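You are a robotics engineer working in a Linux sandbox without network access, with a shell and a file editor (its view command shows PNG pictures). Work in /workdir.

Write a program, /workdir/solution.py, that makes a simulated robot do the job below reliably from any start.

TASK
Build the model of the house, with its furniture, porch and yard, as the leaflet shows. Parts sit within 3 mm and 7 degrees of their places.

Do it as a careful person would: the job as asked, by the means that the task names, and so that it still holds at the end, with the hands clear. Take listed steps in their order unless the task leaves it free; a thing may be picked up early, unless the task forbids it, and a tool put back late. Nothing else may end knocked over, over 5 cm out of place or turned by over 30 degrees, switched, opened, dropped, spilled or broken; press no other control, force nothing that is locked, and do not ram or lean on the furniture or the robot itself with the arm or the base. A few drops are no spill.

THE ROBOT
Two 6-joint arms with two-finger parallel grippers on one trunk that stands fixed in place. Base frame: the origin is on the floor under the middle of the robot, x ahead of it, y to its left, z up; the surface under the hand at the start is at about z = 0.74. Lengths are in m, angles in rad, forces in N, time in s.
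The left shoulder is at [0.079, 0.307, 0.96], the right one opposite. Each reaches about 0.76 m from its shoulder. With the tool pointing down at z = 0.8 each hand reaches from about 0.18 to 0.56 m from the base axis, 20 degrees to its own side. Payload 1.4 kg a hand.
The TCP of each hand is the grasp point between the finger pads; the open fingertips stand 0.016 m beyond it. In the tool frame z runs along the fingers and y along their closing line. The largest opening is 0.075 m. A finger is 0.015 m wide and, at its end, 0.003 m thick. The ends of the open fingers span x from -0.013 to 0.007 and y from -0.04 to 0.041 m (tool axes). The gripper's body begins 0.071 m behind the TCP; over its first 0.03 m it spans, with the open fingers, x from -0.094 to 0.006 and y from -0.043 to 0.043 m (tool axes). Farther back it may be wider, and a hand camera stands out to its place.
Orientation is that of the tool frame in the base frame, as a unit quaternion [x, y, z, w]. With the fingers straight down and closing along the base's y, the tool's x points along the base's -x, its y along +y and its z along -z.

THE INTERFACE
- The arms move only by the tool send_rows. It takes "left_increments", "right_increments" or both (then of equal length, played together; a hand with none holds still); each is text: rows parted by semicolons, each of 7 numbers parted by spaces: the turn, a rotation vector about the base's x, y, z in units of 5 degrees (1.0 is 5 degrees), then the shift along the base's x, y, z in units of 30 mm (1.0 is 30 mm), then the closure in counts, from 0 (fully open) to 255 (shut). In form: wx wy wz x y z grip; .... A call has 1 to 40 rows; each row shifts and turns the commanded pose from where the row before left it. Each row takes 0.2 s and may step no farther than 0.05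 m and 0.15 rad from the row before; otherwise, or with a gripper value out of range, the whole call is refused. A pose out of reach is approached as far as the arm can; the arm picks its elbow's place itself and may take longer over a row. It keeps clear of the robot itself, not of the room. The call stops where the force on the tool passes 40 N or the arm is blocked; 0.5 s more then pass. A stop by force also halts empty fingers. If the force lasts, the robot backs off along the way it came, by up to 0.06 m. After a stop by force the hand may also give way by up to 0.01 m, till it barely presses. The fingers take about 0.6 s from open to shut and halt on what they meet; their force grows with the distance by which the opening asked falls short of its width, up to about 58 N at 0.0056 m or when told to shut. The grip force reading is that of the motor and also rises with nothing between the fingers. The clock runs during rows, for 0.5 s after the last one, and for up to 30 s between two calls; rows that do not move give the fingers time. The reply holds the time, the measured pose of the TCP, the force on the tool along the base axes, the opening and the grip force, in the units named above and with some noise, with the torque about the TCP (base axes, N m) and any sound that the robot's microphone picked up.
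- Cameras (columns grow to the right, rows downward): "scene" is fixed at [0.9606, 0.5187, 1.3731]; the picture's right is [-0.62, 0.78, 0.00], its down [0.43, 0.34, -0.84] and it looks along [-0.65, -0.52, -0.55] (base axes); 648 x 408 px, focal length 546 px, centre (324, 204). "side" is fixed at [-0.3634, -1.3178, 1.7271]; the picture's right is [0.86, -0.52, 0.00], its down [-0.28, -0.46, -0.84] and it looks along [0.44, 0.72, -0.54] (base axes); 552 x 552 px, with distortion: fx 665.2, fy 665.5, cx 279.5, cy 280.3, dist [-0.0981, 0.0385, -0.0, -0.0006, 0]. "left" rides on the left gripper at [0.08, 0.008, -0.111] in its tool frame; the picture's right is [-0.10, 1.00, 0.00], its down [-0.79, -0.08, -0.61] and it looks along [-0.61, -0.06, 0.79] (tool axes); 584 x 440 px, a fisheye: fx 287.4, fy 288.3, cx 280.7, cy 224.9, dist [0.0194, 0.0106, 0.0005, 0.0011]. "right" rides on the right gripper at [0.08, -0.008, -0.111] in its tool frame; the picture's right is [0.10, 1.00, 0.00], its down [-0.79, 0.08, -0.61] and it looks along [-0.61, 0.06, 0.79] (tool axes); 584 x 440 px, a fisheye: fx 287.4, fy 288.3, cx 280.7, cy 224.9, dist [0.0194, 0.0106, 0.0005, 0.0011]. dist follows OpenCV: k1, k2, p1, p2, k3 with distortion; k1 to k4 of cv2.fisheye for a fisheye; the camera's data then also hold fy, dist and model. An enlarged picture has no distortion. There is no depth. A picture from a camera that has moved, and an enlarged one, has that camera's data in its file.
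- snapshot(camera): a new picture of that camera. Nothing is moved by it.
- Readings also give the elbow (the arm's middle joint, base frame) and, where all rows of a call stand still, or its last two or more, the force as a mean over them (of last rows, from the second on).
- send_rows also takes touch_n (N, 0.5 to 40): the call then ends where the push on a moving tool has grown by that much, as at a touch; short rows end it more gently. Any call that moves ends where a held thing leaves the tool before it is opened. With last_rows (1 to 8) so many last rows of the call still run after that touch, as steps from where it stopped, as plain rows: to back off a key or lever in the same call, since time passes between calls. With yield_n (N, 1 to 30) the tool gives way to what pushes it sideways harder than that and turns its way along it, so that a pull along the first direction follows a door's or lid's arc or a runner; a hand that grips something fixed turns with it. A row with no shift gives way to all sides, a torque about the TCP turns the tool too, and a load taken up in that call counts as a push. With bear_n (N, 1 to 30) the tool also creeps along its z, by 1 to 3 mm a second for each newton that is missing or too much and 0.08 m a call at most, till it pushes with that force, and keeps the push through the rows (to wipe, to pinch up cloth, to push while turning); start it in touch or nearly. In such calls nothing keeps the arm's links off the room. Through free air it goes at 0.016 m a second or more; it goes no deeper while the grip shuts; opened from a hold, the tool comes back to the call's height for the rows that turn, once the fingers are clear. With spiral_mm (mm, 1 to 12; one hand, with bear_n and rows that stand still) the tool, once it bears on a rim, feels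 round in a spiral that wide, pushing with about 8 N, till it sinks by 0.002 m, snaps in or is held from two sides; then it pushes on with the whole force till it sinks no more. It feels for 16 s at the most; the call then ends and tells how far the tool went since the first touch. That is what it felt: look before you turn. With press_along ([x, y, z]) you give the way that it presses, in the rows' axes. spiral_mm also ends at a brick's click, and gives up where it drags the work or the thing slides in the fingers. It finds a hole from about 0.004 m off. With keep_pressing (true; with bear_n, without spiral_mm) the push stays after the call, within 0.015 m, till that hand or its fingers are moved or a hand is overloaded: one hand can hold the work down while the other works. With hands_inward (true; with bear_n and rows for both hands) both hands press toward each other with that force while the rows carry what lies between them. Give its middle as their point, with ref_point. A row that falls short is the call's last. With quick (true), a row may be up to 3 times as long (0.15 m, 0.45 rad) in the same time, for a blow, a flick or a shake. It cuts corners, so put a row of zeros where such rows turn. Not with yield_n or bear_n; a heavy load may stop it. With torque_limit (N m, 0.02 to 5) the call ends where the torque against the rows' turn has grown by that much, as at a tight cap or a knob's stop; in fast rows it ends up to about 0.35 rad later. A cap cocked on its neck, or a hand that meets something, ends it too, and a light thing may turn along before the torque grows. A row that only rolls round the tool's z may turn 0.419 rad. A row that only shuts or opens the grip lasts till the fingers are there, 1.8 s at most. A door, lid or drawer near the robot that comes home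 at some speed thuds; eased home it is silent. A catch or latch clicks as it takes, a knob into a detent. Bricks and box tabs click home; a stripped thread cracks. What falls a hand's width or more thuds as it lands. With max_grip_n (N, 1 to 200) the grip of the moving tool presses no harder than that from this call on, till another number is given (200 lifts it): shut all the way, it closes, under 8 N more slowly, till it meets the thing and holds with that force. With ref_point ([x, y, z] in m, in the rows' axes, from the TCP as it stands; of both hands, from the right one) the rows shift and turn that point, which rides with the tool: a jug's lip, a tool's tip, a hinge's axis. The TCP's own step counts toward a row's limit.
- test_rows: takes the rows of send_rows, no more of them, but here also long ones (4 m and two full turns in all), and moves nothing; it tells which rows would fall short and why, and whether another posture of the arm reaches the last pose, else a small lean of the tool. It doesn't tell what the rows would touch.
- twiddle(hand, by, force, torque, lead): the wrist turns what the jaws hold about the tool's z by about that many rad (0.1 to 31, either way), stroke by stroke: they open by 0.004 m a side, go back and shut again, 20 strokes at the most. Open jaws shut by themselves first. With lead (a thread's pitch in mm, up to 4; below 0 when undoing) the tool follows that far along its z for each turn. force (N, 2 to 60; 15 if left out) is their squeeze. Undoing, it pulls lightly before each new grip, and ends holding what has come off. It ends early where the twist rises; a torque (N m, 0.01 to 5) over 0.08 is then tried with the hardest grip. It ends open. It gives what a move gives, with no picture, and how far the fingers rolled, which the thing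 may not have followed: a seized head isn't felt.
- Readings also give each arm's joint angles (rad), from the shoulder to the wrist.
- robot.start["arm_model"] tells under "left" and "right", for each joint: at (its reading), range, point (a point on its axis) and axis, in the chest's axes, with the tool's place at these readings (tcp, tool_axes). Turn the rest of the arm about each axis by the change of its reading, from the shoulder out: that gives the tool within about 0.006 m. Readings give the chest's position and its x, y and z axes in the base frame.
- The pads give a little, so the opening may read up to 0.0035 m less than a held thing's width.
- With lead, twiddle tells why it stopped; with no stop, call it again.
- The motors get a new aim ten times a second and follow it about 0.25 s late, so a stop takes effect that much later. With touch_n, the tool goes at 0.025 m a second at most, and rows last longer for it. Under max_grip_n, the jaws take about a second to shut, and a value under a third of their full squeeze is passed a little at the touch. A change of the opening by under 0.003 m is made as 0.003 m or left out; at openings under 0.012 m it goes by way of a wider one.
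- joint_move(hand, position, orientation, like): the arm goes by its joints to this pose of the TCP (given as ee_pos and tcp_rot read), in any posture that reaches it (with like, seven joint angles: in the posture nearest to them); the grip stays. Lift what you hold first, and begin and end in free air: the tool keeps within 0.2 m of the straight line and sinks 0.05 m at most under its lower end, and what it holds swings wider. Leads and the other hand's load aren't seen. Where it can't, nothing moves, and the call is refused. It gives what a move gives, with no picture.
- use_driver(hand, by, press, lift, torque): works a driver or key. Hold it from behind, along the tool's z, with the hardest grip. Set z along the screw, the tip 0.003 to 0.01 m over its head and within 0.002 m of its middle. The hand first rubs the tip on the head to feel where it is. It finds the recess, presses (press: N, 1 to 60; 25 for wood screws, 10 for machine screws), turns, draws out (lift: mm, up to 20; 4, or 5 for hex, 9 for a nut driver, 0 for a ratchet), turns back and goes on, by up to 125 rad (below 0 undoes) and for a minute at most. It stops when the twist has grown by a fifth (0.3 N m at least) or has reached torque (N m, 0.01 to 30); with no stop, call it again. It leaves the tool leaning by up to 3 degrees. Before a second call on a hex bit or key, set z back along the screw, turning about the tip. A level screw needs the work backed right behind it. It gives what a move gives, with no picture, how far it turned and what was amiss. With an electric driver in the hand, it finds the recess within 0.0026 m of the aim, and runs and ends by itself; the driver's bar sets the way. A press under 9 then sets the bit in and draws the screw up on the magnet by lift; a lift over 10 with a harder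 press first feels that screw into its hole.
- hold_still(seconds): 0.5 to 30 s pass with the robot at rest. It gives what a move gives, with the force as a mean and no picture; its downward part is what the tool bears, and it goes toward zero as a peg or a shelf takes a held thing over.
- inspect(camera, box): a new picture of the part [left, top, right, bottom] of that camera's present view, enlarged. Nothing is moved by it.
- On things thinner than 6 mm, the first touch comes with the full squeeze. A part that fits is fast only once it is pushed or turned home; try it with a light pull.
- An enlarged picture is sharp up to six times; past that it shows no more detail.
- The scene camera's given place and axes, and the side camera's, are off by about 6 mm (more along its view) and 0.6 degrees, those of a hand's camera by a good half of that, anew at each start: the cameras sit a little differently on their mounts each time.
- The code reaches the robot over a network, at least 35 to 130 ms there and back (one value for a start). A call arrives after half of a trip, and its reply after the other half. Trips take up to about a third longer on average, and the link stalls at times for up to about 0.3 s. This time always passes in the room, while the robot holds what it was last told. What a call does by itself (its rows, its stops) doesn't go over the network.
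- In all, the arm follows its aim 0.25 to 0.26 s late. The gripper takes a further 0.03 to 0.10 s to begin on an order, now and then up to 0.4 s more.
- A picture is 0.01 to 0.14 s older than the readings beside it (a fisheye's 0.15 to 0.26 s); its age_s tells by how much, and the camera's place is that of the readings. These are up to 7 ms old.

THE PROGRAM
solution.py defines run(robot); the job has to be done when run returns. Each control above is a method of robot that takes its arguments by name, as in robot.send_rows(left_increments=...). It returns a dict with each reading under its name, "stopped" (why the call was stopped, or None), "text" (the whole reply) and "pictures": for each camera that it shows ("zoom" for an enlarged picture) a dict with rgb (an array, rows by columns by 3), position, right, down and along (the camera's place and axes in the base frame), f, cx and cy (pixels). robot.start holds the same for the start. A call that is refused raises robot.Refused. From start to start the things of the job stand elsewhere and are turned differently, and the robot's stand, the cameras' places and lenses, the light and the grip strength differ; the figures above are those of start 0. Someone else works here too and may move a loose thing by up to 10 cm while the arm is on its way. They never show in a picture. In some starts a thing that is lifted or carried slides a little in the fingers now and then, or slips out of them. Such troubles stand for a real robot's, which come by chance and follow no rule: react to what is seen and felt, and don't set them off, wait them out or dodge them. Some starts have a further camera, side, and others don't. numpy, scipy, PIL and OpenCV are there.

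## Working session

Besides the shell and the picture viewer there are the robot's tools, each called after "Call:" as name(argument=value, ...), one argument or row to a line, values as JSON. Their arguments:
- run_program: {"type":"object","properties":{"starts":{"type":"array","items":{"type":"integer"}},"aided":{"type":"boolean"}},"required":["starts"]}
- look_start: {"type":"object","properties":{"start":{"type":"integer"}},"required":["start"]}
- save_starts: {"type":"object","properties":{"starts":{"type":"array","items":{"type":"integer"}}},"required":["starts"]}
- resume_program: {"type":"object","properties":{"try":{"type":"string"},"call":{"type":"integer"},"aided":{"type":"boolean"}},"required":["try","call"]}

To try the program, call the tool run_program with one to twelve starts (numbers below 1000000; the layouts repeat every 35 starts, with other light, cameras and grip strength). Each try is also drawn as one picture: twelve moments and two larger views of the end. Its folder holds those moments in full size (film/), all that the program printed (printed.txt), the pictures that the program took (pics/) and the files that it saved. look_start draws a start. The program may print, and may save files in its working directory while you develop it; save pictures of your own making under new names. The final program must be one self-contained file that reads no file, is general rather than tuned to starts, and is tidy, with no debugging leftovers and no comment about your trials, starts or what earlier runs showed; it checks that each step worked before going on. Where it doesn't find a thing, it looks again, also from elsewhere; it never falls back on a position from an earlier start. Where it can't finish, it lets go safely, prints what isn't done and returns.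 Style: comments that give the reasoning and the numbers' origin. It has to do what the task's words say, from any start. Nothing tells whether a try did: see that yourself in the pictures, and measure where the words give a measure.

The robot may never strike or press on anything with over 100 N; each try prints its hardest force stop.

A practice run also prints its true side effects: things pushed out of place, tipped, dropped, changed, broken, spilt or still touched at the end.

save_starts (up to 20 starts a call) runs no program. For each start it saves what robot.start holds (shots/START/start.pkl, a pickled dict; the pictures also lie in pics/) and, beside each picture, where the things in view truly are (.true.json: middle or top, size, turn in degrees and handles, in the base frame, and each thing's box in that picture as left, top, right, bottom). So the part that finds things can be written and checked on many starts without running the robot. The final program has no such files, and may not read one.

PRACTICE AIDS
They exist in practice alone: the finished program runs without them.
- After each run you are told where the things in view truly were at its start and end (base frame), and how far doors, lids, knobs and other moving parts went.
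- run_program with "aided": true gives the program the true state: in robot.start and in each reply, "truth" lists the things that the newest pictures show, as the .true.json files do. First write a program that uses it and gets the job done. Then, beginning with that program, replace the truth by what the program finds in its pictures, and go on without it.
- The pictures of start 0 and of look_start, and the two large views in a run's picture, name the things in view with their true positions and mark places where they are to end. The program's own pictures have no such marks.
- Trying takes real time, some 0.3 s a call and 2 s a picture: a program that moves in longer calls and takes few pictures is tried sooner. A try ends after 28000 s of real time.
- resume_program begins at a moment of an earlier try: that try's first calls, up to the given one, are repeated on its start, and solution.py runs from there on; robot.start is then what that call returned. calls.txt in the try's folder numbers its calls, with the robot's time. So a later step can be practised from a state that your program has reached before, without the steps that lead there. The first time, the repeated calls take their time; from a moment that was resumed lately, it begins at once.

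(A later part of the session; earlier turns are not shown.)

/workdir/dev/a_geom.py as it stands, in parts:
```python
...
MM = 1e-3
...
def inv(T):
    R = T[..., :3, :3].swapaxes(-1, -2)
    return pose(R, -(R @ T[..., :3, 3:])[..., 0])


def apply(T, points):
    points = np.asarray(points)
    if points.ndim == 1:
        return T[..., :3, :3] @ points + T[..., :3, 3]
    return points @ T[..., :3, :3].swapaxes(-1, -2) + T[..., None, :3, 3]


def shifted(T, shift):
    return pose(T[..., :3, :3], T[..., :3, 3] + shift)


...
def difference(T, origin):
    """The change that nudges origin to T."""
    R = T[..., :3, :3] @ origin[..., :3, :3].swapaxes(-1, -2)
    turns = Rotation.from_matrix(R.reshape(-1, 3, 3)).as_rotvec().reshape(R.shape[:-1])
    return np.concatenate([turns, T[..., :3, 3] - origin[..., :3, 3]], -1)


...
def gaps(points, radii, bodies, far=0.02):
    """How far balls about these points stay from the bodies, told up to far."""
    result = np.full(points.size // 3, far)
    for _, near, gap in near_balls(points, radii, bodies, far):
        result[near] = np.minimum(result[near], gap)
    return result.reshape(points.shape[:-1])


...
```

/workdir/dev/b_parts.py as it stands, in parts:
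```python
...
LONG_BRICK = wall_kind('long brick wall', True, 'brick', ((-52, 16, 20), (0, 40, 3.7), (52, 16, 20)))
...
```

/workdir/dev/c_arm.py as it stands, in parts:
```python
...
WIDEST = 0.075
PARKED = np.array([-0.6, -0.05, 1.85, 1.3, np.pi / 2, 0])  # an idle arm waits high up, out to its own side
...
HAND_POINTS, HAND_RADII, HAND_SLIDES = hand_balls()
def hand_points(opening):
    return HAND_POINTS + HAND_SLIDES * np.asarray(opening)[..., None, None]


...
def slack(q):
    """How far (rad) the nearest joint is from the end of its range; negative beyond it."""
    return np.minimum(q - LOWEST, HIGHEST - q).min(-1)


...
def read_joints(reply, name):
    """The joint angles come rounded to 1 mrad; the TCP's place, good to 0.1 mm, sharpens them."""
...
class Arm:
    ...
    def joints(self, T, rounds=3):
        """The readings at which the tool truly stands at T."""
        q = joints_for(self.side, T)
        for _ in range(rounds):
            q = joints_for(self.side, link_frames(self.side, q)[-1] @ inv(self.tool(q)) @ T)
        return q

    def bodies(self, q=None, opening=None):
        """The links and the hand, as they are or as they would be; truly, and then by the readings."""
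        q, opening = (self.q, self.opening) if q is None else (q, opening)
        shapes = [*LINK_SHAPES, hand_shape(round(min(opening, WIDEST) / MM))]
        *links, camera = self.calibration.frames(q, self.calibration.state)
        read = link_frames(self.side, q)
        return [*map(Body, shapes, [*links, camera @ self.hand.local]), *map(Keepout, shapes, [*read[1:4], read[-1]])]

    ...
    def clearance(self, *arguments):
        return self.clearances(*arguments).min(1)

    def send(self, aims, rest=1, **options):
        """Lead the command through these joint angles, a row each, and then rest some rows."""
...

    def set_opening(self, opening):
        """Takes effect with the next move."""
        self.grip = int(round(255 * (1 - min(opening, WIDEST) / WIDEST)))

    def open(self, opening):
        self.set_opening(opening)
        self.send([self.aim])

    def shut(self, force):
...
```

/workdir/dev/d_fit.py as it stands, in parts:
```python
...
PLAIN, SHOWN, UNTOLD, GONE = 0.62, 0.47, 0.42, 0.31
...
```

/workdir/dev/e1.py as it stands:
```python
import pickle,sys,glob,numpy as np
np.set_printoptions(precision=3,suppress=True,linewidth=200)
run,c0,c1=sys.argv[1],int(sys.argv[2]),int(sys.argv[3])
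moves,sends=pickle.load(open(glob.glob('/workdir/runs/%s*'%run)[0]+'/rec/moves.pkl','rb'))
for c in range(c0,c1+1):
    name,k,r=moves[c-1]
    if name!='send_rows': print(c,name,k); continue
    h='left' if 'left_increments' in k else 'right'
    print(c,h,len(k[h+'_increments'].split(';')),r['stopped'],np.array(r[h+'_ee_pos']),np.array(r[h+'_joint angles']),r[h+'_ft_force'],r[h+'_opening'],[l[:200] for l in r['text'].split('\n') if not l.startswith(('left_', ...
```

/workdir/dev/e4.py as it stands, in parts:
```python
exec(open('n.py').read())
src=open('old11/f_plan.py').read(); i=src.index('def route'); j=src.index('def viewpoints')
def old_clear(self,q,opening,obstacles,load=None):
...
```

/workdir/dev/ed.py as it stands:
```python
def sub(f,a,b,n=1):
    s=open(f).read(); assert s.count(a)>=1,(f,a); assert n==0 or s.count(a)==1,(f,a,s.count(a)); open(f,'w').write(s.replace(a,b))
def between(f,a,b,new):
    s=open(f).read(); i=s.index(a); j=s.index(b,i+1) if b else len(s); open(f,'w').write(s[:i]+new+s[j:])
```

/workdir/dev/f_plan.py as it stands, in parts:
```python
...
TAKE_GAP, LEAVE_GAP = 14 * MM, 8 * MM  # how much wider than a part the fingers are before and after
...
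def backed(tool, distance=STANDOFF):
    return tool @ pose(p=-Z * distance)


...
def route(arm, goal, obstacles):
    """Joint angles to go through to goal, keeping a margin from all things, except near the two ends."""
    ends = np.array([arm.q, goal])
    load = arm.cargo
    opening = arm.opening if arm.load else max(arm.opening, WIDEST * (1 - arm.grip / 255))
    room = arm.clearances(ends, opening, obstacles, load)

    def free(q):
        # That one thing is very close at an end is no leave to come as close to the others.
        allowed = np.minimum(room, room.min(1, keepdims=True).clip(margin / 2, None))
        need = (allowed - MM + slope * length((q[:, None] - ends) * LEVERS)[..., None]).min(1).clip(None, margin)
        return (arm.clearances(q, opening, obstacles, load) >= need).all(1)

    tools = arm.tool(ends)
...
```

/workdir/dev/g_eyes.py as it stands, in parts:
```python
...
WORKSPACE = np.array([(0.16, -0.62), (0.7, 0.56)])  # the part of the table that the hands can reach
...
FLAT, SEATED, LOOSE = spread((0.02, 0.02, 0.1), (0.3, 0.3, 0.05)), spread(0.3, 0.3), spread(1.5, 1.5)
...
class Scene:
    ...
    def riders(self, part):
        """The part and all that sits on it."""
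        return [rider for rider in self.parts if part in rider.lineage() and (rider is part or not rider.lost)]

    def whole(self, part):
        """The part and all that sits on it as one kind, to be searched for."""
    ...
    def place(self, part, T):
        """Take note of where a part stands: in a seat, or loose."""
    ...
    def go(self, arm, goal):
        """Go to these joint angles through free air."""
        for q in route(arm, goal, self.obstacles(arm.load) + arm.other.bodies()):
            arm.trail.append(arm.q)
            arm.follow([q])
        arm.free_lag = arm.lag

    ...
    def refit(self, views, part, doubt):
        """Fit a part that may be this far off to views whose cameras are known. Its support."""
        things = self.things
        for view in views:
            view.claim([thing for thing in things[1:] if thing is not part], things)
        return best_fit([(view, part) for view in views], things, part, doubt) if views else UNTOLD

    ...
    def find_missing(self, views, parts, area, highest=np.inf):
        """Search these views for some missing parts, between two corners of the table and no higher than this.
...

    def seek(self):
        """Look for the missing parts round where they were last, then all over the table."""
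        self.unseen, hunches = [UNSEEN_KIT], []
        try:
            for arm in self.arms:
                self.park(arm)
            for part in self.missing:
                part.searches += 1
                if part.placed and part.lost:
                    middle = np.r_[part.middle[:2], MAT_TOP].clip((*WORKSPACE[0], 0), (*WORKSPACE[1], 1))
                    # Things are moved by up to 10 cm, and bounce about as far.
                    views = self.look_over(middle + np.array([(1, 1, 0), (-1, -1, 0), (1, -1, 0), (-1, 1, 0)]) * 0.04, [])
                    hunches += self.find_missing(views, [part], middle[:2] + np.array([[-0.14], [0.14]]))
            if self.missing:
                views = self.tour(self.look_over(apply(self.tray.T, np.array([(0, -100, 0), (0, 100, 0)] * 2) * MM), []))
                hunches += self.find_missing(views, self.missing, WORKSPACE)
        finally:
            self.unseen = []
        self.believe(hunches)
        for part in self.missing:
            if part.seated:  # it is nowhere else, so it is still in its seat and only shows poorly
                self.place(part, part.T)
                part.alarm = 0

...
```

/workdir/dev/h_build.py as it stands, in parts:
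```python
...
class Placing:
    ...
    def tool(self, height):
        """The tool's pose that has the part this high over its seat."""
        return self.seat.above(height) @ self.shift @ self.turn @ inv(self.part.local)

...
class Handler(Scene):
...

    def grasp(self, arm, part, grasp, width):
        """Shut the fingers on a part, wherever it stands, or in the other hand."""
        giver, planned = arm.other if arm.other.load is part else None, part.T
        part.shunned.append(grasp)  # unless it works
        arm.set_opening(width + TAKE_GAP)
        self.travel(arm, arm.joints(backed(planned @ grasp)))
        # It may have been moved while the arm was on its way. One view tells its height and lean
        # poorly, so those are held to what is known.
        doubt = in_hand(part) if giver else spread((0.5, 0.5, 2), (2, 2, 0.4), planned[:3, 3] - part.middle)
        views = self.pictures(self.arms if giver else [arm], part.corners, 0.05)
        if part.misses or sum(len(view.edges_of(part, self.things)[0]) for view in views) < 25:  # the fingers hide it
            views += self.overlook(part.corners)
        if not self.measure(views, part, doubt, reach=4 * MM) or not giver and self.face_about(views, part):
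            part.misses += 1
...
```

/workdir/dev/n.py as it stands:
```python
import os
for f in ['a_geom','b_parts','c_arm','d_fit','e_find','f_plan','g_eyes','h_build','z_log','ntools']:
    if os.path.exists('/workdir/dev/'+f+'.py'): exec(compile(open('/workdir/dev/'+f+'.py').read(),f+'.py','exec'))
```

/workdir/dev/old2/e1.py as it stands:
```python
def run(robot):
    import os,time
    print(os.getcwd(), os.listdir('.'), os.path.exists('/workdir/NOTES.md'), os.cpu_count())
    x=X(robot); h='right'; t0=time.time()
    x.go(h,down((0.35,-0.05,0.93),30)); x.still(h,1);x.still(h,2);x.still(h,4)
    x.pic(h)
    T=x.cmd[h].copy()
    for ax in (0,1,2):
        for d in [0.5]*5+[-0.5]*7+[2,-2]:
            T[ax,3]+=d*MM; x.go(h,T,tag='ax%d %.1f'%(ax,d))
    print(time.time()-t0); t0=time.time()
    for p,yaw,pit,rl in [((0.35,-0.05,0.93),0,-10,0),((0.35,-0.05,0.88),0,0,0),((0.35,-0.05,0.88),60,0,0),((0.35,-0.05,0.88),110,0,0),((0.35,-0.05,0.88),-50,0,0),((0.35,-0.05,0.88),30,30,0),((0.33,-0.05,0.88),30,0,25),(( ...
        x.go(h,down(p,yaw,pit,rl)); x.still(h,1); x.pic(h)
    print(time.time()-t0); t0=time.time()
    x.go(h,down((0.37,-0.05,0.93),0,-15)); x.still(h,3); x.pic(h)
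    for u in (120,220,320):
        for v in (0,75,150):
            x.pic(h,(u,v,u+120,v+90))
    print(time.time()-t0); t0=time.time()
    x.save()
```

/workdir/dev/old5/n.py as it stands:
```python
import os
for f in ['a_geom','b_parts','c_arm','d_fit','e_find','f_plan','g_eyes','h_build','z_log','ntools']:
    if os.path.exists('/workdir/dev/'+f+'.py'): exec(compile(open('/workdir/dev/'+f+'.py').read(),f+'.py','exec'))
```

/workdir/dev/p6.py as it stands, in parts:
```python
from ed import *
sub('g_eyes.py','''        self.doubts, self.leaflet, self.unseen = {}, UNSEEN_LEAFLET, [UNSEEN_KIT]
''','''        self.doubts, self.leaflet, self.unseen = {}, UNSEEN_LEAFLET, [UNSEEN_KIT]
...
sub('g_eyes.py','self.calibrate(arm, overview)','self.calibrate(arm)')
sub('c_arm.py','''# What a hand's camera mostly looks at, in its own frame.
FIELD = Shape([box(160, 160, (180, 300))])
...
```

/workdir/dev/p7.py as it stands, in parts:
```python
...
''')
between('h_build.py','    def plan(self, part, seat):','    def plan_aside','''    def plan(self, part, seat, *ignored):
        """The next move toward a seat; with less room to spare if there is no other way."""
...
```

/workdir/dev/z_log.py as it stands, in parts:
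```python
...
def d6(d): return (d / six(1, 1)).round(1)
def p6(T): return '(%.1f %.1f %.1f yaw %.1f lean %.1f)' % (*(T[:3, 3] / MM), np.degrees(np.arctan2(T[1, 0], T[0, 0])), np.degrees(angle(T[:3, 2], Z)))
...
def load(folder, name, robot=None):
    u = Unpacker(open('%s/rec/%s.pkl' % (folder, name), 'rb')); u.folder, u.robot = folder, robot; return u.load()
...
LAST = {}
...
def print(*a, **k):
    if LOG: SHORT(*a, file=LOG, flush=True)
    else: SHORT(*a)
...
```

```bash
cd /workdir/dev; python3 e1.py 036_start200 375 379 | cut -c1-420;  python3 e1.py 036_start202 765 769 | cut -c1-420; ./lg 036_start200 294 352 | cut -c1-200 | grep -v "fix c\|fixed"; cat e5.py e7.py
```

```text
375 right 37 None [ 0.443 -0.068  0.863] [ 0.501  0.754  0.     1.234  1.068  1.23  -1.04 ] [4.2, 0.9, 0.9] 0.0212 ["right joints allow a turn about the tool's z of: [3.142, -0.873]"]
376 snapshot {'camera': 'right'}
377 right 2 None [ 0.439 -0.067  0.863] [ 0.504  0.756  0.     1.234  1.082  1.222 -1.042] [-1.1, -0.4, -0.7] 0.0212 ["right joints allow a turn about the tool's z of: [3.142, -0.873]"]
378 right 9 None [ 0.434 -0.055  0.833] [ 0.529  0.792  0.     1.297  0.974  1.215 -1.019] [-0.3, 0.1, 1.6] 0.0212 ['right hand out of reach, approached as far as the arm can: row 8 (row 8: the arm would meet the other arm; short by 0.003 m and 0.0 rad)', "right joints allow a turn about the tool's z of: [0.0, -1.047]"]
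379 right 4 None [ 0.434 -0.055  0.832] [ 0.529  0.792  0.     1.297  0.974  1.215 -1.019] [-1.3, -0.3, 0.9] 0.0212 ["right joints allow a turn about the tool's z of: [0.0, -1.047]"]
765 left 39 None [0.244 0.427 0.986] [-0.599 -0.063  0.     1.855  1.299  1.576 -0.003] [0.8, 0.7, 0.3] 0.0304 ["left joints allow a turn about the tool's z of: [2.094, -2.094]"]
766 right 25 None [ 0.204 -0.2    1.201] [ 0.346 -0.925  0.     1.815  1.07   1.48   0.785] [-1.6, 1.6, -2.1] 0.0212 ["right joints allow a turn about the tool's z of: [1.396, -2.443]"]
767 right 40 None [0.203 0.142 0.938] [ 1.3    0.703  0.     1.033  1.136  1.655 -0.124] [-0.1, 0.3, 1.2] 0.0212 ["right joints allow a turn about the tool's z of: [2.269, -1.92]"]
768 right 7 None [0.17  0.161 0.881] [ 1.389  0.871  0.     0.962  1.133  1.662 -0.225] [0.4, -1.5, 0.2] 0.0212 ["right hand out of reach, approached as far as the arm can: row 5 (row 5: the arm would meet the robot's body; short by 0.014 m and 0.035 rad)", "right joints allow a turn about the tool's z of: [2.269, -1.745]"]
769 right 4 None [0.17  0.161 0.881] [ 1.389  0.873  0.     0.962  1.133  1.662 -0.225] [-0.5, -1.6, -0.2] 0.0212 ["right joints allow a turn about the tool's z of: [2.269, -1.745]"]
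  m66 c294 p[119, 120] ok 4.7s lawn_base 0.71/694 short_bri 0.71/438 | cam[0.3 0.2 0 0.1 0.6 -1.5] cam[0 0 0 -0.2 0.3 -0.1] short_bri[0.1 0.1 0.2 -0.7 -0.3 0.1]
     rel [0.1 -0.1 0.4 0 0.2 0.1]
  result [0.1 -0.1 0.4 0 0.2 0.1] misfit 0.2 0.5
STEP c294 t749 mem 386
 TAKE c294 left short_bri (427.4 220.8 761.5 yaw 0.4 lean 0.0) width 6.0 lean 10 [0 0 46]
   travel left 2 4.2s [-0.3 0.1 -0.2 -0.3 -1 -0.9]
  m67 c297 p[121] ok 0.5s lawn_base 0.51/17 short_bri 0.63/55 | cam[0 0.1 0.1 0.1 0.7 0 ] short_bri[0.1 -0.2 0.2 -0.2 -0.2 0.5]
   glide c298 38 [0.1 0.1 0.3 1.1 1 0.6] lead [-4 13 -8 -4 2 -1] F [1 0 0]
   shut 5.3 32.4 [0.1 0.1 -0.2 -0.8 0.3 -2.5]
   glide c301 19 [0.1 0.4 0 -1.5 0.1 0.3] lead [-2 -1 -17 5 -1 -4] F [0 0 -1]
STEP c301 t761 mem 386
 PUT c301 left short_bri seat (361.2 17.4 771.2 yaw -179.6 lean 0.1) lean 10
   travel left 3 6.6s [-0.4 -0.5 0.1 -0.6 -2 1 ]
   travel right 1 2.9s [0.1 -0.4 -0.2 0.1 0.7 2.4]
  m68 c308 p[122, 123, 124] ok 11.5s lawn_base 0.67/751 short_bri 0.77/308 | cam[0 0 -0.1 -0.7 -0.1 0.4] cam[0 0.1 -0.1 -0.1 0.4 -0.3] cam[0.1 0 0 0 -1.3 -0.3] short_bri[0 0.1 0 -0.2 -0.2 1.1]
     rel [0.4 0.4 0 1.3 2.5 80.1]
   way_in [0.2 0 0 ]
   glide c309 14 [-0.1 -0.1 0 -0.1 -0.5 0.2] lead [-6 19 -17 4 4 -12] F [2 -2 1]
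  m69 c312 p[125, 126, 127] ok 9.1s lawn_base 0.68/851 short_bri 0.78/524 | cam[0 0.2 0 -0.1 -0.1 -0.1] cam[0 0 0 -0.1 0.2 0 ] cam[0 0.1 0 -0.4 -0.3 -2.8] short_bri[-0.1 -0.1 -0.1 -0.1 0 -0.3]
     rel [0.1 0 0 0.6 0.6 66.1]
   glide c313 10 [0 0 0 0.3 0.2 -0.7] lead [-6 18 -19 6 2 -12] F [1 -1 1]
  m70 c316 p[128, 129, 130] ok 5.5s lawn_base 0.68/833 short_bri 0.77/515 | cam[0 0 0.1 0.4 0.3 0 ] cam[0 0 0 0 0.1 0.1] cam[0 0.1 0 -0.9 0 -2.2] short_bri[0.1 0.1 0.1 0.2 -0.2 -0.2]
     rel [0.1 0 0 -0.3 -0.6 56 ]
   way_in [0.2 0 0 ]
   glide c317 15 [0.3 -0.1 0.1 1.6 1.2 0.1] lead [-3 15 -13 2 -1 -5] F [-1 0 1]
   glide c319 15 [0.1 0.2 0.1 -0.6 0 0.2] lead [-3 12 -8 -5 -7 -6] F [0 1 2]
   glide c320 15 [-0.3 -0.2 0 0 -0.7 0.6] lead [-2 17 -14 2 -4 -12] F [0 0 0]
  m71 c323 p[131, 132, 133] ok 5.6s lawn_base 0.67/614 short_bri 0.77/487 | cam[0.1 0.1 0 0 0.4 -0.1] cam[0 0 0 0 -0.1 0 ] cam[0.1 0 -0.1 -1.3 -1.8 -1.9] short_bri[-0.3 -0.1 0 -0.2 0.3 -0.1]
     rel [-0.1 0.2 0.1 0.1 0 12 ]
   glide c324 10 [0.3 0 -0.2 0 0.2 -1 ] lead [-4 13 -11 0 -7 -10] F [0 0 0]
  m72 c327 p[134, 135, 136] ok 8.1s lawn_base 0.66/691 short_bri 0.75/435 | cam[0 0 -0.1 -0.1 0.1 0.1] cam[0 0 0 0 0 0] cam[0.1 0 0 -1.6 -1.2 -1.5] short_bri[-0.1 -0.1 0 -0.1 0 -0.1]
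     rel [-0.1 0 -0.3 0.3 0 1.1]
   glide c329 45 [-0.1 0.3 0.1 -0.1 1.1 -1.5] lead [0 1 -23 11 2 2] F [0 0 0]
  m73 c331 p[137, 138] ok 2.9s lawn_base 0.69/428 long_bric 0.39/451 short_bri 0.78/442 | cam[0 0.1 -0.1 -0.1 0.5 0.5] cam[0 0 0 0 -0.3 -0.1] short_bri[0.1 -0.1 0 -0.1 -0.1 -0.1]
     rel [0.1 0.1 -0.3 0.4 0 -0.1]
  result [0.1 0.1 -0.3 0.4 0 -0.1] misfit 0.5 0.3
STEP c331 t865 mem 386
 TAKE c331 right column (251.8 -445.4 761.4 yaw 90.4 lean 0.0) width 10.0 lean 0 [0 0 36]
   travel right 2 4.0s [-0.2 0 -0.1 0.7 -1.1 -0.3]
  m74 c334 p[139] ok 0.4s column 0.64/61 | cam[0.1 0.1 0.1 -0.4 0.7 1.1] column[0.1 0.2 0.4 0.1 0.1 0.6]
   glide c335 38 [-0.3 -0.3 0 1.3 -0.6 0 ] lead [-5 2 0 1 1 -14] F [0 0 0]
   shut 9.2 34.8 [0 0.1 0.3 -0.8 -0.3 -1.1]
   glide c338 20 [-0.1 -0.2 -0.1 1 -0.6 1.8] lead [-5 -9 -6 8 -3 -9] F [0 0 0]
STEP c338 t877 mem 386
 PUT c338 right column seat (282.0 -36.2 771.1 yaw -89.6 lean 0.1) lean 0
   travel right 4 11.6s [0 -0.2 0.1 1.3 0.8 0.8]
   travel left 1 4.6s [-0.1 0.6 0.1 -2.7 -2 -2 ]
  m75 c346 p[140, 141, 142] ok 6.9s lawn_base 0.68/870 column 0.64/220 | cam[0 0 0.1 0.4 -0.2 0.1] cam[0 0.3 0 -0.6 0.3 -0.7] cam[0 -0.2 0 -1.6 -0.7 3 ] column[0.2 -0.8 -0.1 -0.8 -0.2 -0.3] DOUBT long
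     rel [0.4 0.7 0.3 -0.9 1.8 81.6]
   glide c347 70 [0.1 0 -0.2 -0.3 0.3 0.3] lead [-2 -4 12 -6 0 -10] F [-1 0 0]
   locate 0.54 -> 0.59 [0 0 0 0 0 0]
  m76 c350 p[143, 144, 145] ok 4.2s lawn_base 0.74/648 column 0.69/180 | cam[-0.1 0.1 0.1 -0.1 0 0.1] cam[0 0.1 0 -0.1 -0.4 -0.3] cam[0 0.1 0.1 2.4 2 -1.4] column[0.1 0.2 -0.1 -0.1 -0.1 0.3]
     rel [-0.2 -0.2 -0.1 -0.1 -0.8 12.1]
   glide c351 10 [0.1 0 0.1 0 0.3 0 ] lead [-2 -4 12 -6 2 -11] F [0 -1 0]
   locate 0.51 -> 0.57 [0 0 0 0 0 0]
exec(open('n.py').read())
import re
# audit: least clearance along each recorded move, against things as last believed
def nm(b): return name_of(b) if hasattr(b,'kind') else 'leaflet'
LIM=float(os.environ.get('LIM',0))
for F in sorted(sum((glob.glob('/workdir/runs/'+a+'*') for a in sys.argv[1:]),[])):
    moves,sends=pickle.load(open(F+'/rec/moves.pkl','rb'))
    marks=[(int(os.path.basename(s)[1:5]),1,os.path.basename(s)[:-4]) for s in glob.glob(F+'/rec/s[01]*.pkl')]
    marks.sort(); log=open(F+'/log.txt').read()
    travels=set()
    c=0
    glides={int(x) for x in re.findall(r'(?:glide|fix) c(\d+)',log)}
    q={}; cur=None
    for c,(name,k,r) in enumerate(moves,1):
        if name!='send_rows': continue
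        h='left' if 'left_increments' in k else 'right'
        q0=q.get(h); q.update({n:read_joints(r,n) for n in SIDES}); 
        m=[x for x in marks if x[0]<c]
        if not m or q0 is None or np.abs(q[h]-q0).max()<0.03: continue
        if cur!=m[-1][2]: cur=m[-1][2]; sc=load(F,cur); held0=sc.held
        arm=sc.arms[h=='right']
        op=r[h+'_opening']; shut=k[h+'_increments'].split()[-1]=='255'
        if c in glides: continue
        cargo=arm.cargo if shut and arm.load else None
        obs=[t for t in sc.obstacles(held0) if t not in (TOP,) and t not in sc.unseen]
        qs=np.linspace(q0,q[h],25)
        cl=np.array([arm.clearances(qs,op,[o],cargo)[:,[0,len(TRUNK)+1]+([len(TRUNK)+2] if cargo is not None else [])].min(1) for o in obs])*1e3
        i=cl.min(1).argmin()
        if cl.min()<LIM: print(os.path.basename(F),'c%d'%c,h,nm(obs[i]),'%.1f'%cl.min(),'ends %.1f %.1f'%(cl[i,0],cl[i,-1]),'load' if cargo is not None else '',flush=True)
exec(open('n.py').read())
import re
# least clearance of hand zones to bystanders, per step
def nm(b): return name_of(b) if hasattr(b,'kind') else 'leaflet'
zones={'finger':(HAND_SLIDES[:,1]!=0),'camera':(HAND_SLIDES[:,1]==0)&(HAND_POINTS[:,0]>0),'body':(HAND_SLIDES[:,1]==0)&(HAND_POINTS[:,0]<=0)}
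for F in sorted(sum((glob.glob('/workdir/runs/'+a+'*') for a in sys.argv[1:]),[])):
    moves,sends=pickle.load(open(F+'/rec/moves.pkl','rb')); log=open(F+'/log.txt').read()
    marks=sorted(int(os.path.basename(s)[1:5]) for s in glob.glob(F+'/rec/s[01]*.pkl'))
    for c0,c1 in itertools.pairwise(marks):
        m=re.search(r' (TAKE|PUT) c%d (\w+) (\w+) (?:seat |SPOT )?\(([-\d.]+) ([-\d.]+) ([-\d.]+)'%c0,log)
        if not m: continue
        sc=load(F,'s%04d'%c0); arm=sc.arms[m[2]=='right']; h=m[2]
        part=sc.held or min((p for p in sc.parts[1:] if p in sc.things),key=lambda p:length(p.T[:3,3]-np.array([float(m[i]) for i in (4,5,6)])*MM))
        obs=[o for o in sc.obstacles(part) if o not in (TOP,sc.tray,sc.base)]
        qs,ops=[arm.q],[arm.opening]
        for name,k,r in moves[c0:c1]:
            if name=='send_rows' and h+'_increments' in k: qs+=list(np.linspace(qs[-1],read_joints(r,h),9)[1:]); ops+=[r[h+'_opening']]*8
        pts=apply(arm.tool(np.array(qs)),hand_points(np.array(ops)))
        for z,mask in zones.items():
            g=least_gaps(pts[:,mask],HAND_RADII[mask],obs).min(0)*1e3
            if g.min()<(-0.5 if z=='finger' else 3): print(os.path.basename(F)[:14],'c%d'%c0,m[1],m[3],z,nm(obs[g.argmin()]),'seated' if getattr(obs[g.argmin()],'seated',0) else 'loose','%.1f'%g.min(),flush=True)
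```

```bash
cd /workdir/dev; python3 e1.py 036_start200 324 329 | cut -c1-200; python3 e7.py 036_start200 036_start202; cat > k9.py <<'E'
exec(open('n.py').read())
F='/workdir/runs/'+sys.argv[1]
moves,sends=pickle.load(open(F+'/rec/moves.pkl','rb'))
sc,a=load(F,sys.argv[2]); h=sys.argv[3]; arm=sc.arms[h=='right']
wall=[p for p in sc.parts if p.kind is LONG_BRICK][0]
print(p6(wall.T))
c0,c1=int(sys.argv[4]),int(sys.argv[5])
qs=[read_joints(moves[c-1][2],h) for c in (c0,c1)]
op=moves[c1-1][2][h+'_opening']
for q in np.linspace(*qs,6):
    T=arm.tool(q); P=apply(T,hand_points(op)); g=gaps(P,HAND_RADII,[wall],.05); i=g.argmin()
    print(p6(T),'%.1f'%(g.min()*1e3),(HAND_POINTS[i]*1e3).round(),'cam',(apply(inv(wall.T),apply(T,np.array([.08,0,-.111])))*1e3).round(), T[:3,0].round(2))
E
python3 k9.py 036_start200 m072 left 328 329; grep -n "long_bric 0\.[234]\|^STEP\| PUT\| TAKE" ../runs/036_start202/log.txt | sed -n '1,200p' | grep -B3 "long_bric 0\.[234]" | cut -c1-150 | head -20
```

```text
324 left 5 None [0.372 0.025 0.826] [0.705 0.695 0.    1.492 0.855 1.709 0.749] [0.0, -0.1, 0.2] 0.0053 ["left joints allow a turn about the tool's z of: [1.92, -1.222]"]
325 inspect {'camera': 'left', 'box': [128, 40, 419, 332]}
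326 inspect {'camera': 'right', 'box': [186, 44, 349, 206]}
327 inspect {'camera': 'scene', 'box': [303, 196, 411, 304]}
328 left 2 None [0.372 0.025 0.825] [0.707 0.695 0.    1.492 0.855 1.709 0.745] [-0.3, -0.4, 0.8] 0.0302 ["left joints allow a turn about the tool's z of: [1.92, -1.222]"]
329 left 10 None [0.364 0.026 0.868] [0.716 0.618 0.    1.44  0.988 1.705 0.754] [-0.1, 0.0, -0.1] 0.0302 ["left joints allow a turn about the tool's z of: [2.967, -1.222]"]
036_start200 c123 TAKE table body long_bric loose 0.9
036_start200 c457 PUT porch_roo finger doorway_w seated -0.8
036_start200 c702 PUT bed finger upper_flo seated -1.2
036_start200 c1009 PUT chimney_p finger roof seated -0.8
036_start202 c991 PUT chimney_p finger roof seated -0.8
(414.6 -54.6 771.4 yaw 90.4 lean 0.3)
(359.0 17.2 825.2 yaw 179.9 lean 170.1) 18.9 [-34.   2. -17.] cam [ 73. 152. 150.] [-0.99  0.   -0.17]
(357.6 17.1 833.8 yaw 179.9 lean 170.1) 20.8 [-34. -10. -17.] cam [ 73. 154. 159.] [-0.99  0.   -0.17]
(356.1 17.1 842.5 yaw 179.9 lean 170.2) 27.7 [-27.   7.  -9.] cam [ 73. 155. 168.] [-0.99  0.   -0.17]
(354.4 17.2 851.1 yaw 179.9 lean 170.3) 29.4 [-27.   7.  -9.] cam [ 73. 157. 176.] [-0.99  0.   -0.17]
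(352.5 17.4 859.8 yaw 179.9 lean 170.3) 36.5 [-20.   6.  -2.] cam [ 73. 158. 185.] [-0.99  0.   -0.17]
(350.5 17.8 868.4 yaw 179.9 lean 170.4) 38.9 [-20.  -6.  -2.] cam [ 74. 160. 194.] [-0.99  0.   -0.17]
199: TAKE c128 right sofa (313.0 43.6 778.9 yaw 34.6 lean 1.1) width 49.6 lean 1 [ 0.  1. 10.]
206:STEP c135 t435 mem 439
207: PUT c135 right sofa seat (376.2 -29.2 771.0 yaw -89.9 lean 0.0) lean 0
219:  m44 c147 p[57, 58, 59] ok 1.5s lawn_base 0.77/1112 long_bric 0.24/68 sofa 0.61/576 | cam[-0.  -0.1 -0.   0.2  0.2 -0.7] cam[ 0.1  0.1 -0.   0.3 
--
1068:STEP c886 t1904 mem 439
1069: PUT c886 left short_blu seat (363.9 14.5 844.5 yaw -180.0 lean 0.2) lean 21
1105:STEP c917 t1956 mem 439
1120:   refit long_bric 0.42 [0. 0. 0. 0. 0. 0.] misfit 0.6 0.3
--
1212:STEP c991 t2101 mem 439
1213: PUT c991 right chimney_p seat (365.0 -58.9 978.3 yaw 89.7 lean 0.1) lean 20
1235:STEP c1013 t2146 mem 439
1250:   refit long_bric 0.47 [-0.  -3.9  0.4  0.6 -1.2 -0. ] misfit 1.5 4.1
```

```bash
cd /workdir/dev; ./lg 036_start195 696 760 | grep -v "travel\|locate" | cut -c1-210 | head -40; sed -n 1,14p d_fit.py
```

```text
  m134 c696 p[260] FAILED 1.4s lawn_base 0.50/87 short_blu 0.38/156 long_blue 0.23/66 | cam[0 0.1 -0.1 -0.5 0 0.1] long_blue[-0.2 0.1 1.8 3.4 -0.5 -0.2]
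TROUBLE c696 step 15 the long blue wall does not show before the left hand
STEP c696 t1443 mem 439
 confirm long_blue (278.1 184.3 761.1 yaw 90.3 lean 0.1)
  m135 c700 p[261] ok 3.6s lawn_base 0.54/154 upper_flo 0.34/184 | cam[0 0.2 0.2 -0.3 0 -0.4] DOUBT short_blu:0.27
  m136 c702 p[262] ok 1.6s lawn_base 0.40/96 | cam[0 0 0.2 0.4 -0.1 -0.7]
  find long blue wall 1 256 0.13 (261.2 246.3 761.3 yaw 8.9 lean 1.2) 1.2s
  find long blue wall 1 256 0.10 (259.9 127.0 837.9 yaw -101.2 lean 91.8) 1.9s
  find long blue wall 1 256 0.14 (262.1 243.2 822.5 yaw -168.3 lean 178.6) 0.8s
  find long blue wall 1 256 0.12 (203.9 186.1 761.8 yaw 88.7 lean 86.0) 0.4s
  near long blue wall 0.14 (262.1 243.2 822.5 yaw -168.3 lean 178.6) [-138.9 112.4 -0.7 -16 58.8 61.4] 4.7s
  NOT THERE
STEP c702 t1472 mem 439
 confirm short_blu (428.2 165.2 761.4 yaw 0.3 lean 0.1)
  m137 c704 p[263] ok 1.3s lawn_base 0.28/95 short_bri 0.15/130 upper_flo 0.21/114 short_blu 0.37/303 | cam[0.1 0 0 0.1 0.3 -0.5] DOUBT short_bri:0.15 upper_flo:0.21 lawn_base:0.28 long_bric:0.22
  m138 c706 p[264] ok 0.3s mat 0.35/109 short_blu 0.26/85 | cam[0.1 0.1 0.1 0.1 0.4 -0.2] DOUBT short_blu:0.26
  find short blue wall 1 256 0.07 (382.7 138.0 764.3 yaw 146.9 lean 13.5) 0.3s
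  find short blue wall 1 256 0.08 (394.8 142.6 817.4 yaw 118.7 lean 94.5) 0.5s
  find short blue wall 1 256 0.13 (390.9 134.2 823.2 yaw -43.0 lean 168.8) 0.5s
  find short blue wall 1 256 0.08 (385.0 218.5 769.1 yaw 49.5 lean 95.8) 0.7s
  near short blue wall 0.13 (390.9 134.2 823.2 yaw -43.0 lean 168.8) [165.4 -64.2 17.4 -37.3 -31 61.8] 2.4s
  NOT THERE
STEP c706 t1492 mem 439
 confirm lawn_base (334.4 -65.0 771.1 yaw -89.9 lean 0.1)
  m139 c709 p[265] ok 0.1s | cam[0 0.1 -0.1 -0.4 -0.2 -0.2]
  m140 c712 p[266] ok 0.1s | cam[-0.1 0.1 0.1 -0.2 0 -0.2]
  near lawn base 0.14 (334.3 -66.2 770.5 yaw -90.0 lean 2.8) [-2.2 1.8 -0.1 -0.1 -1.3 -0.6] 1.7s
  NOT THERE
STEP c712 t1514 mem 439
 confirm short_blu (427.7 255.2 761.3 yaw 0.3 lean 0.1)
  m141 c714 p[267] ok 0.3s mat 0.28/134 | cam[0 0.1 0 -0.1 0 -1.1] DOUBT roof:0.30
  m142 c716 p[268] ok 0.5s | cam[0 0.1 0 -0.3 0 -0.1]
  find short blue wall 1 256 0.08 (465.8 296.5 757.8 yaw 105.1 lean 6.7) 0.3s
  find short blue wall 1 256 0.09 (460.8 296.4 810.8 yaw 130.4 lean 94.4) 0.3s
  find short blue wall 1 256 0.08 (385.3 289.5 811.6 yaw -148.8 lean 179.1) 0.3s
  find short blue wall 1 256 0.05 (438.2 260.5 751.0 yaw -168.5 lean 84.8) 0.3s
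  near short blue wall 0.09 (460.8 296.4 810.8 yaw 130.4 lean 94.4) [56.7 82.1 -55.2 33.1 41.2 49.5] 1.5s
  NOT THERE
STEP c716 t1530 mem 439
 confirm roof (411.2 -320.2 755.6 yaw 90.2 lean 0.7)


# ----------------------------------------------------------------------------------------------
# Measuring: the edges of known shapes are fitted to the pictures. Cameras and things are
# adjusted together, so what counts (a part against its hole) doesn't rest on the arm's readings.
# ----------------------------------------------------------------------------------------------

# A body's support, the share of its edges that are found, is about 0.7 where it is and 0.25 where it isn't.
PLAIN, SHOWN, UNTOLD, GONE = 0.62, 0.47, 0.42, 0.31
FAINT = {SOFA: 0.41}  # in place of SHOWN: it has rounded edges, and much the colour of the table


def direction(steps):
    """Which of eight directions these steps in a picture have."""
```

```bash
cd /workdir/dev; mkdir -p old14; cp [a-h]_*.py old14/; cat > e.py <<'E'
from ed import *
sub('c_arm.py','''    def set_opening(self, opening):
        """Takes effect with the next move."""
        self.grip = int(round(255 * (1 - min(opening, WIDEST) / WIDEST)))

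    def open(self, opening):
        self.set_opening(opening)
        self.send([self.aim])
''','''    def open(self, opening):
        self.grip = int(round(255 * (1 - min(opening, WIDEST) / WIDEST)))
        self.send([self.aim])
''')
sub('f_plan.py','''    ends = np.array([arm.q, goal])
    load = arm.cargo
    opening = arm.opening if arm.load else max(arm.opening, WIDEST * (1 - arm.grip / 255))
''','''    ends, opening, load = np.array([arm.q, goal]), arm.opening, arm.cargo
''')
sub('h_build.py','''    def grasp(self, arm, part, grasp, width):
''','''    def prepare(self, arm, opening):
        """Change the opening where the fingers sweep nothing: after a retreat they may still stand round or beside a part."""
        obstacles, fingers = self.obstacles() + arm.other.bodies(), HAND_SLIDES[:, 1] != 0
        sweep = hand_points(np.linspace(arm.opening, min(opening, WIDEST), 9))[:, fingers]
        tools = np.array([way for d in (0, 0.02, 0.04, 0.07, 0.1) for way in (shifted(arm.hand.T, Z * d), backed(arm.hand.T, d))])
        free = gaps(apply(tools, sweep.reshape(-1, 3)), 0, obstacles).min(1) > 6 * MM
        if not free[0]:
            q = arm.joints(tools)
            free &= (slack(q) > 0) & (arm.clearance(q, arm.opening, obstacles) > 3 * MM)
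            self.go(arm, q[free.argmax()] if free.any() else PARKED)
        arm.open(opening)

    def grasp(self, arm, part, grasp, width):
''')
sub('h_build.py','''        arm.set_opening(width + TAKE_GAP)
''','''        self.prepare(arm, width + TAKE_GAP)
''')
sub('g_eyes.py','''                hunches += self.find_missing(views, self.missing, WORKSPACE)
        finally:
''','''                hunches += self.find_missing(views, self.missing, WORKSPACE)
                if self.base.lost:
                    self.find_wreck(views)
        finally:
''')
sub('g_eyes.py','''    def seek(self):
''','''    def find_wreck(self, views):
        """A damaged house is found nowhere as a whole. If the lawn's own edges still show, each part on it is doubted by itself."""
        self.place(self.base, self.base.T)
        self.doubts |= dict.fromkeys(self.riders(self.base)[1:], 1)
        self.base.lost = self.refit(views, self.base, FLAT) < SHOWN

    def seek(self):
''')
E
python3 e.py; grep -n "set_opening" *.py | grep -v "^e.py\|^z_exp" | head; ls ../runs/036_start195/rec | grep find | tr '\n' ' '; cat > k10.py <<'E'
exec(open('n.py').read())
for n in sys.argv[2:]:
    sc,a=load('/workdir/runs/'+sys.argv[1],'find'+n)
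    if len(a[0])<8: continue
    T=sc.base.T; LAST['refits']=True
    sc.find_wreck(a[0]); print(n,len(a[0]),sc.base.lost,d6(difference(sc.base.T,T)))
    sc.base.local=shifted(T,np.array([.03,.02,0])); sc.find_wreck(a[0]); print('  moved',sc.base.lost)
E
python3 k10.py 036_start195 5 6 7 8 9 10 11 12 13 14 15 16
```

```text
find1.pkl find10.pkl find11.pkl find12.pkl find13.pkl find14.pkl find15.pkl find16.pkl find17.pkl find18.pkl find19.pkl find2.pkl find20.pkl find21.pkl find22.pkl find23.pkl find24.pkl find25.pkl find26.pkl find27.pkl find28.pkl find29.pkl find3.pkl find30.pkl find31.pkl find32.pkl find33.pkl find34.pkl find35.pkl find36.pkl find37.pkl find4.pkl find5.pkl find6.pkl find7.pkl find8.pkl find9.pkl    refit lawn_base 0.54 [-0.02  0.    0.13  0.3  -0.27  0.08]
6 14 False [-0.07  0.01  0.13  0.3  -0.27  0.13]
   refit lawn_base 0.24 [-0.01  0.01  0.1   0.83  1.12  0.07]
  moved True
   refit lawn_base 0.56 [-0.02  0.01  0.13  0.64  0.21  0.12]
10 14 False [-0.07  0.01  0.13  0.64  0.21  0.15]
   refit lawn_base 0.24 [ 0.01  0.01 -0.17  0.85 -0.02  0.01]
  moved True
   refit lawn_base 0.68 [-0.03  0.01  0.07  0.39 -0.18  0.18]
13 14 False [-0.06  0.03  0.07  0.39 -0.18  0.21]
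   refit lawn_base 0.26 [-0.01  0.01  0.12  1.48 -0.02 -0.02]
  moved True
   refit lawn_base 0.66 [-0.02 -0.    0.16  0.18  0.18  0.17]
15 14 False [-0.07  0.02  0.16  0.18  0.18  0.19]
   refit lawn_base 0.30 [-0.01  0.   -0.09  0.68  0.07 -0.07]
  moved True
```

```bash
cd /workdir/dev; ./mk
```

```text
(no output)
```

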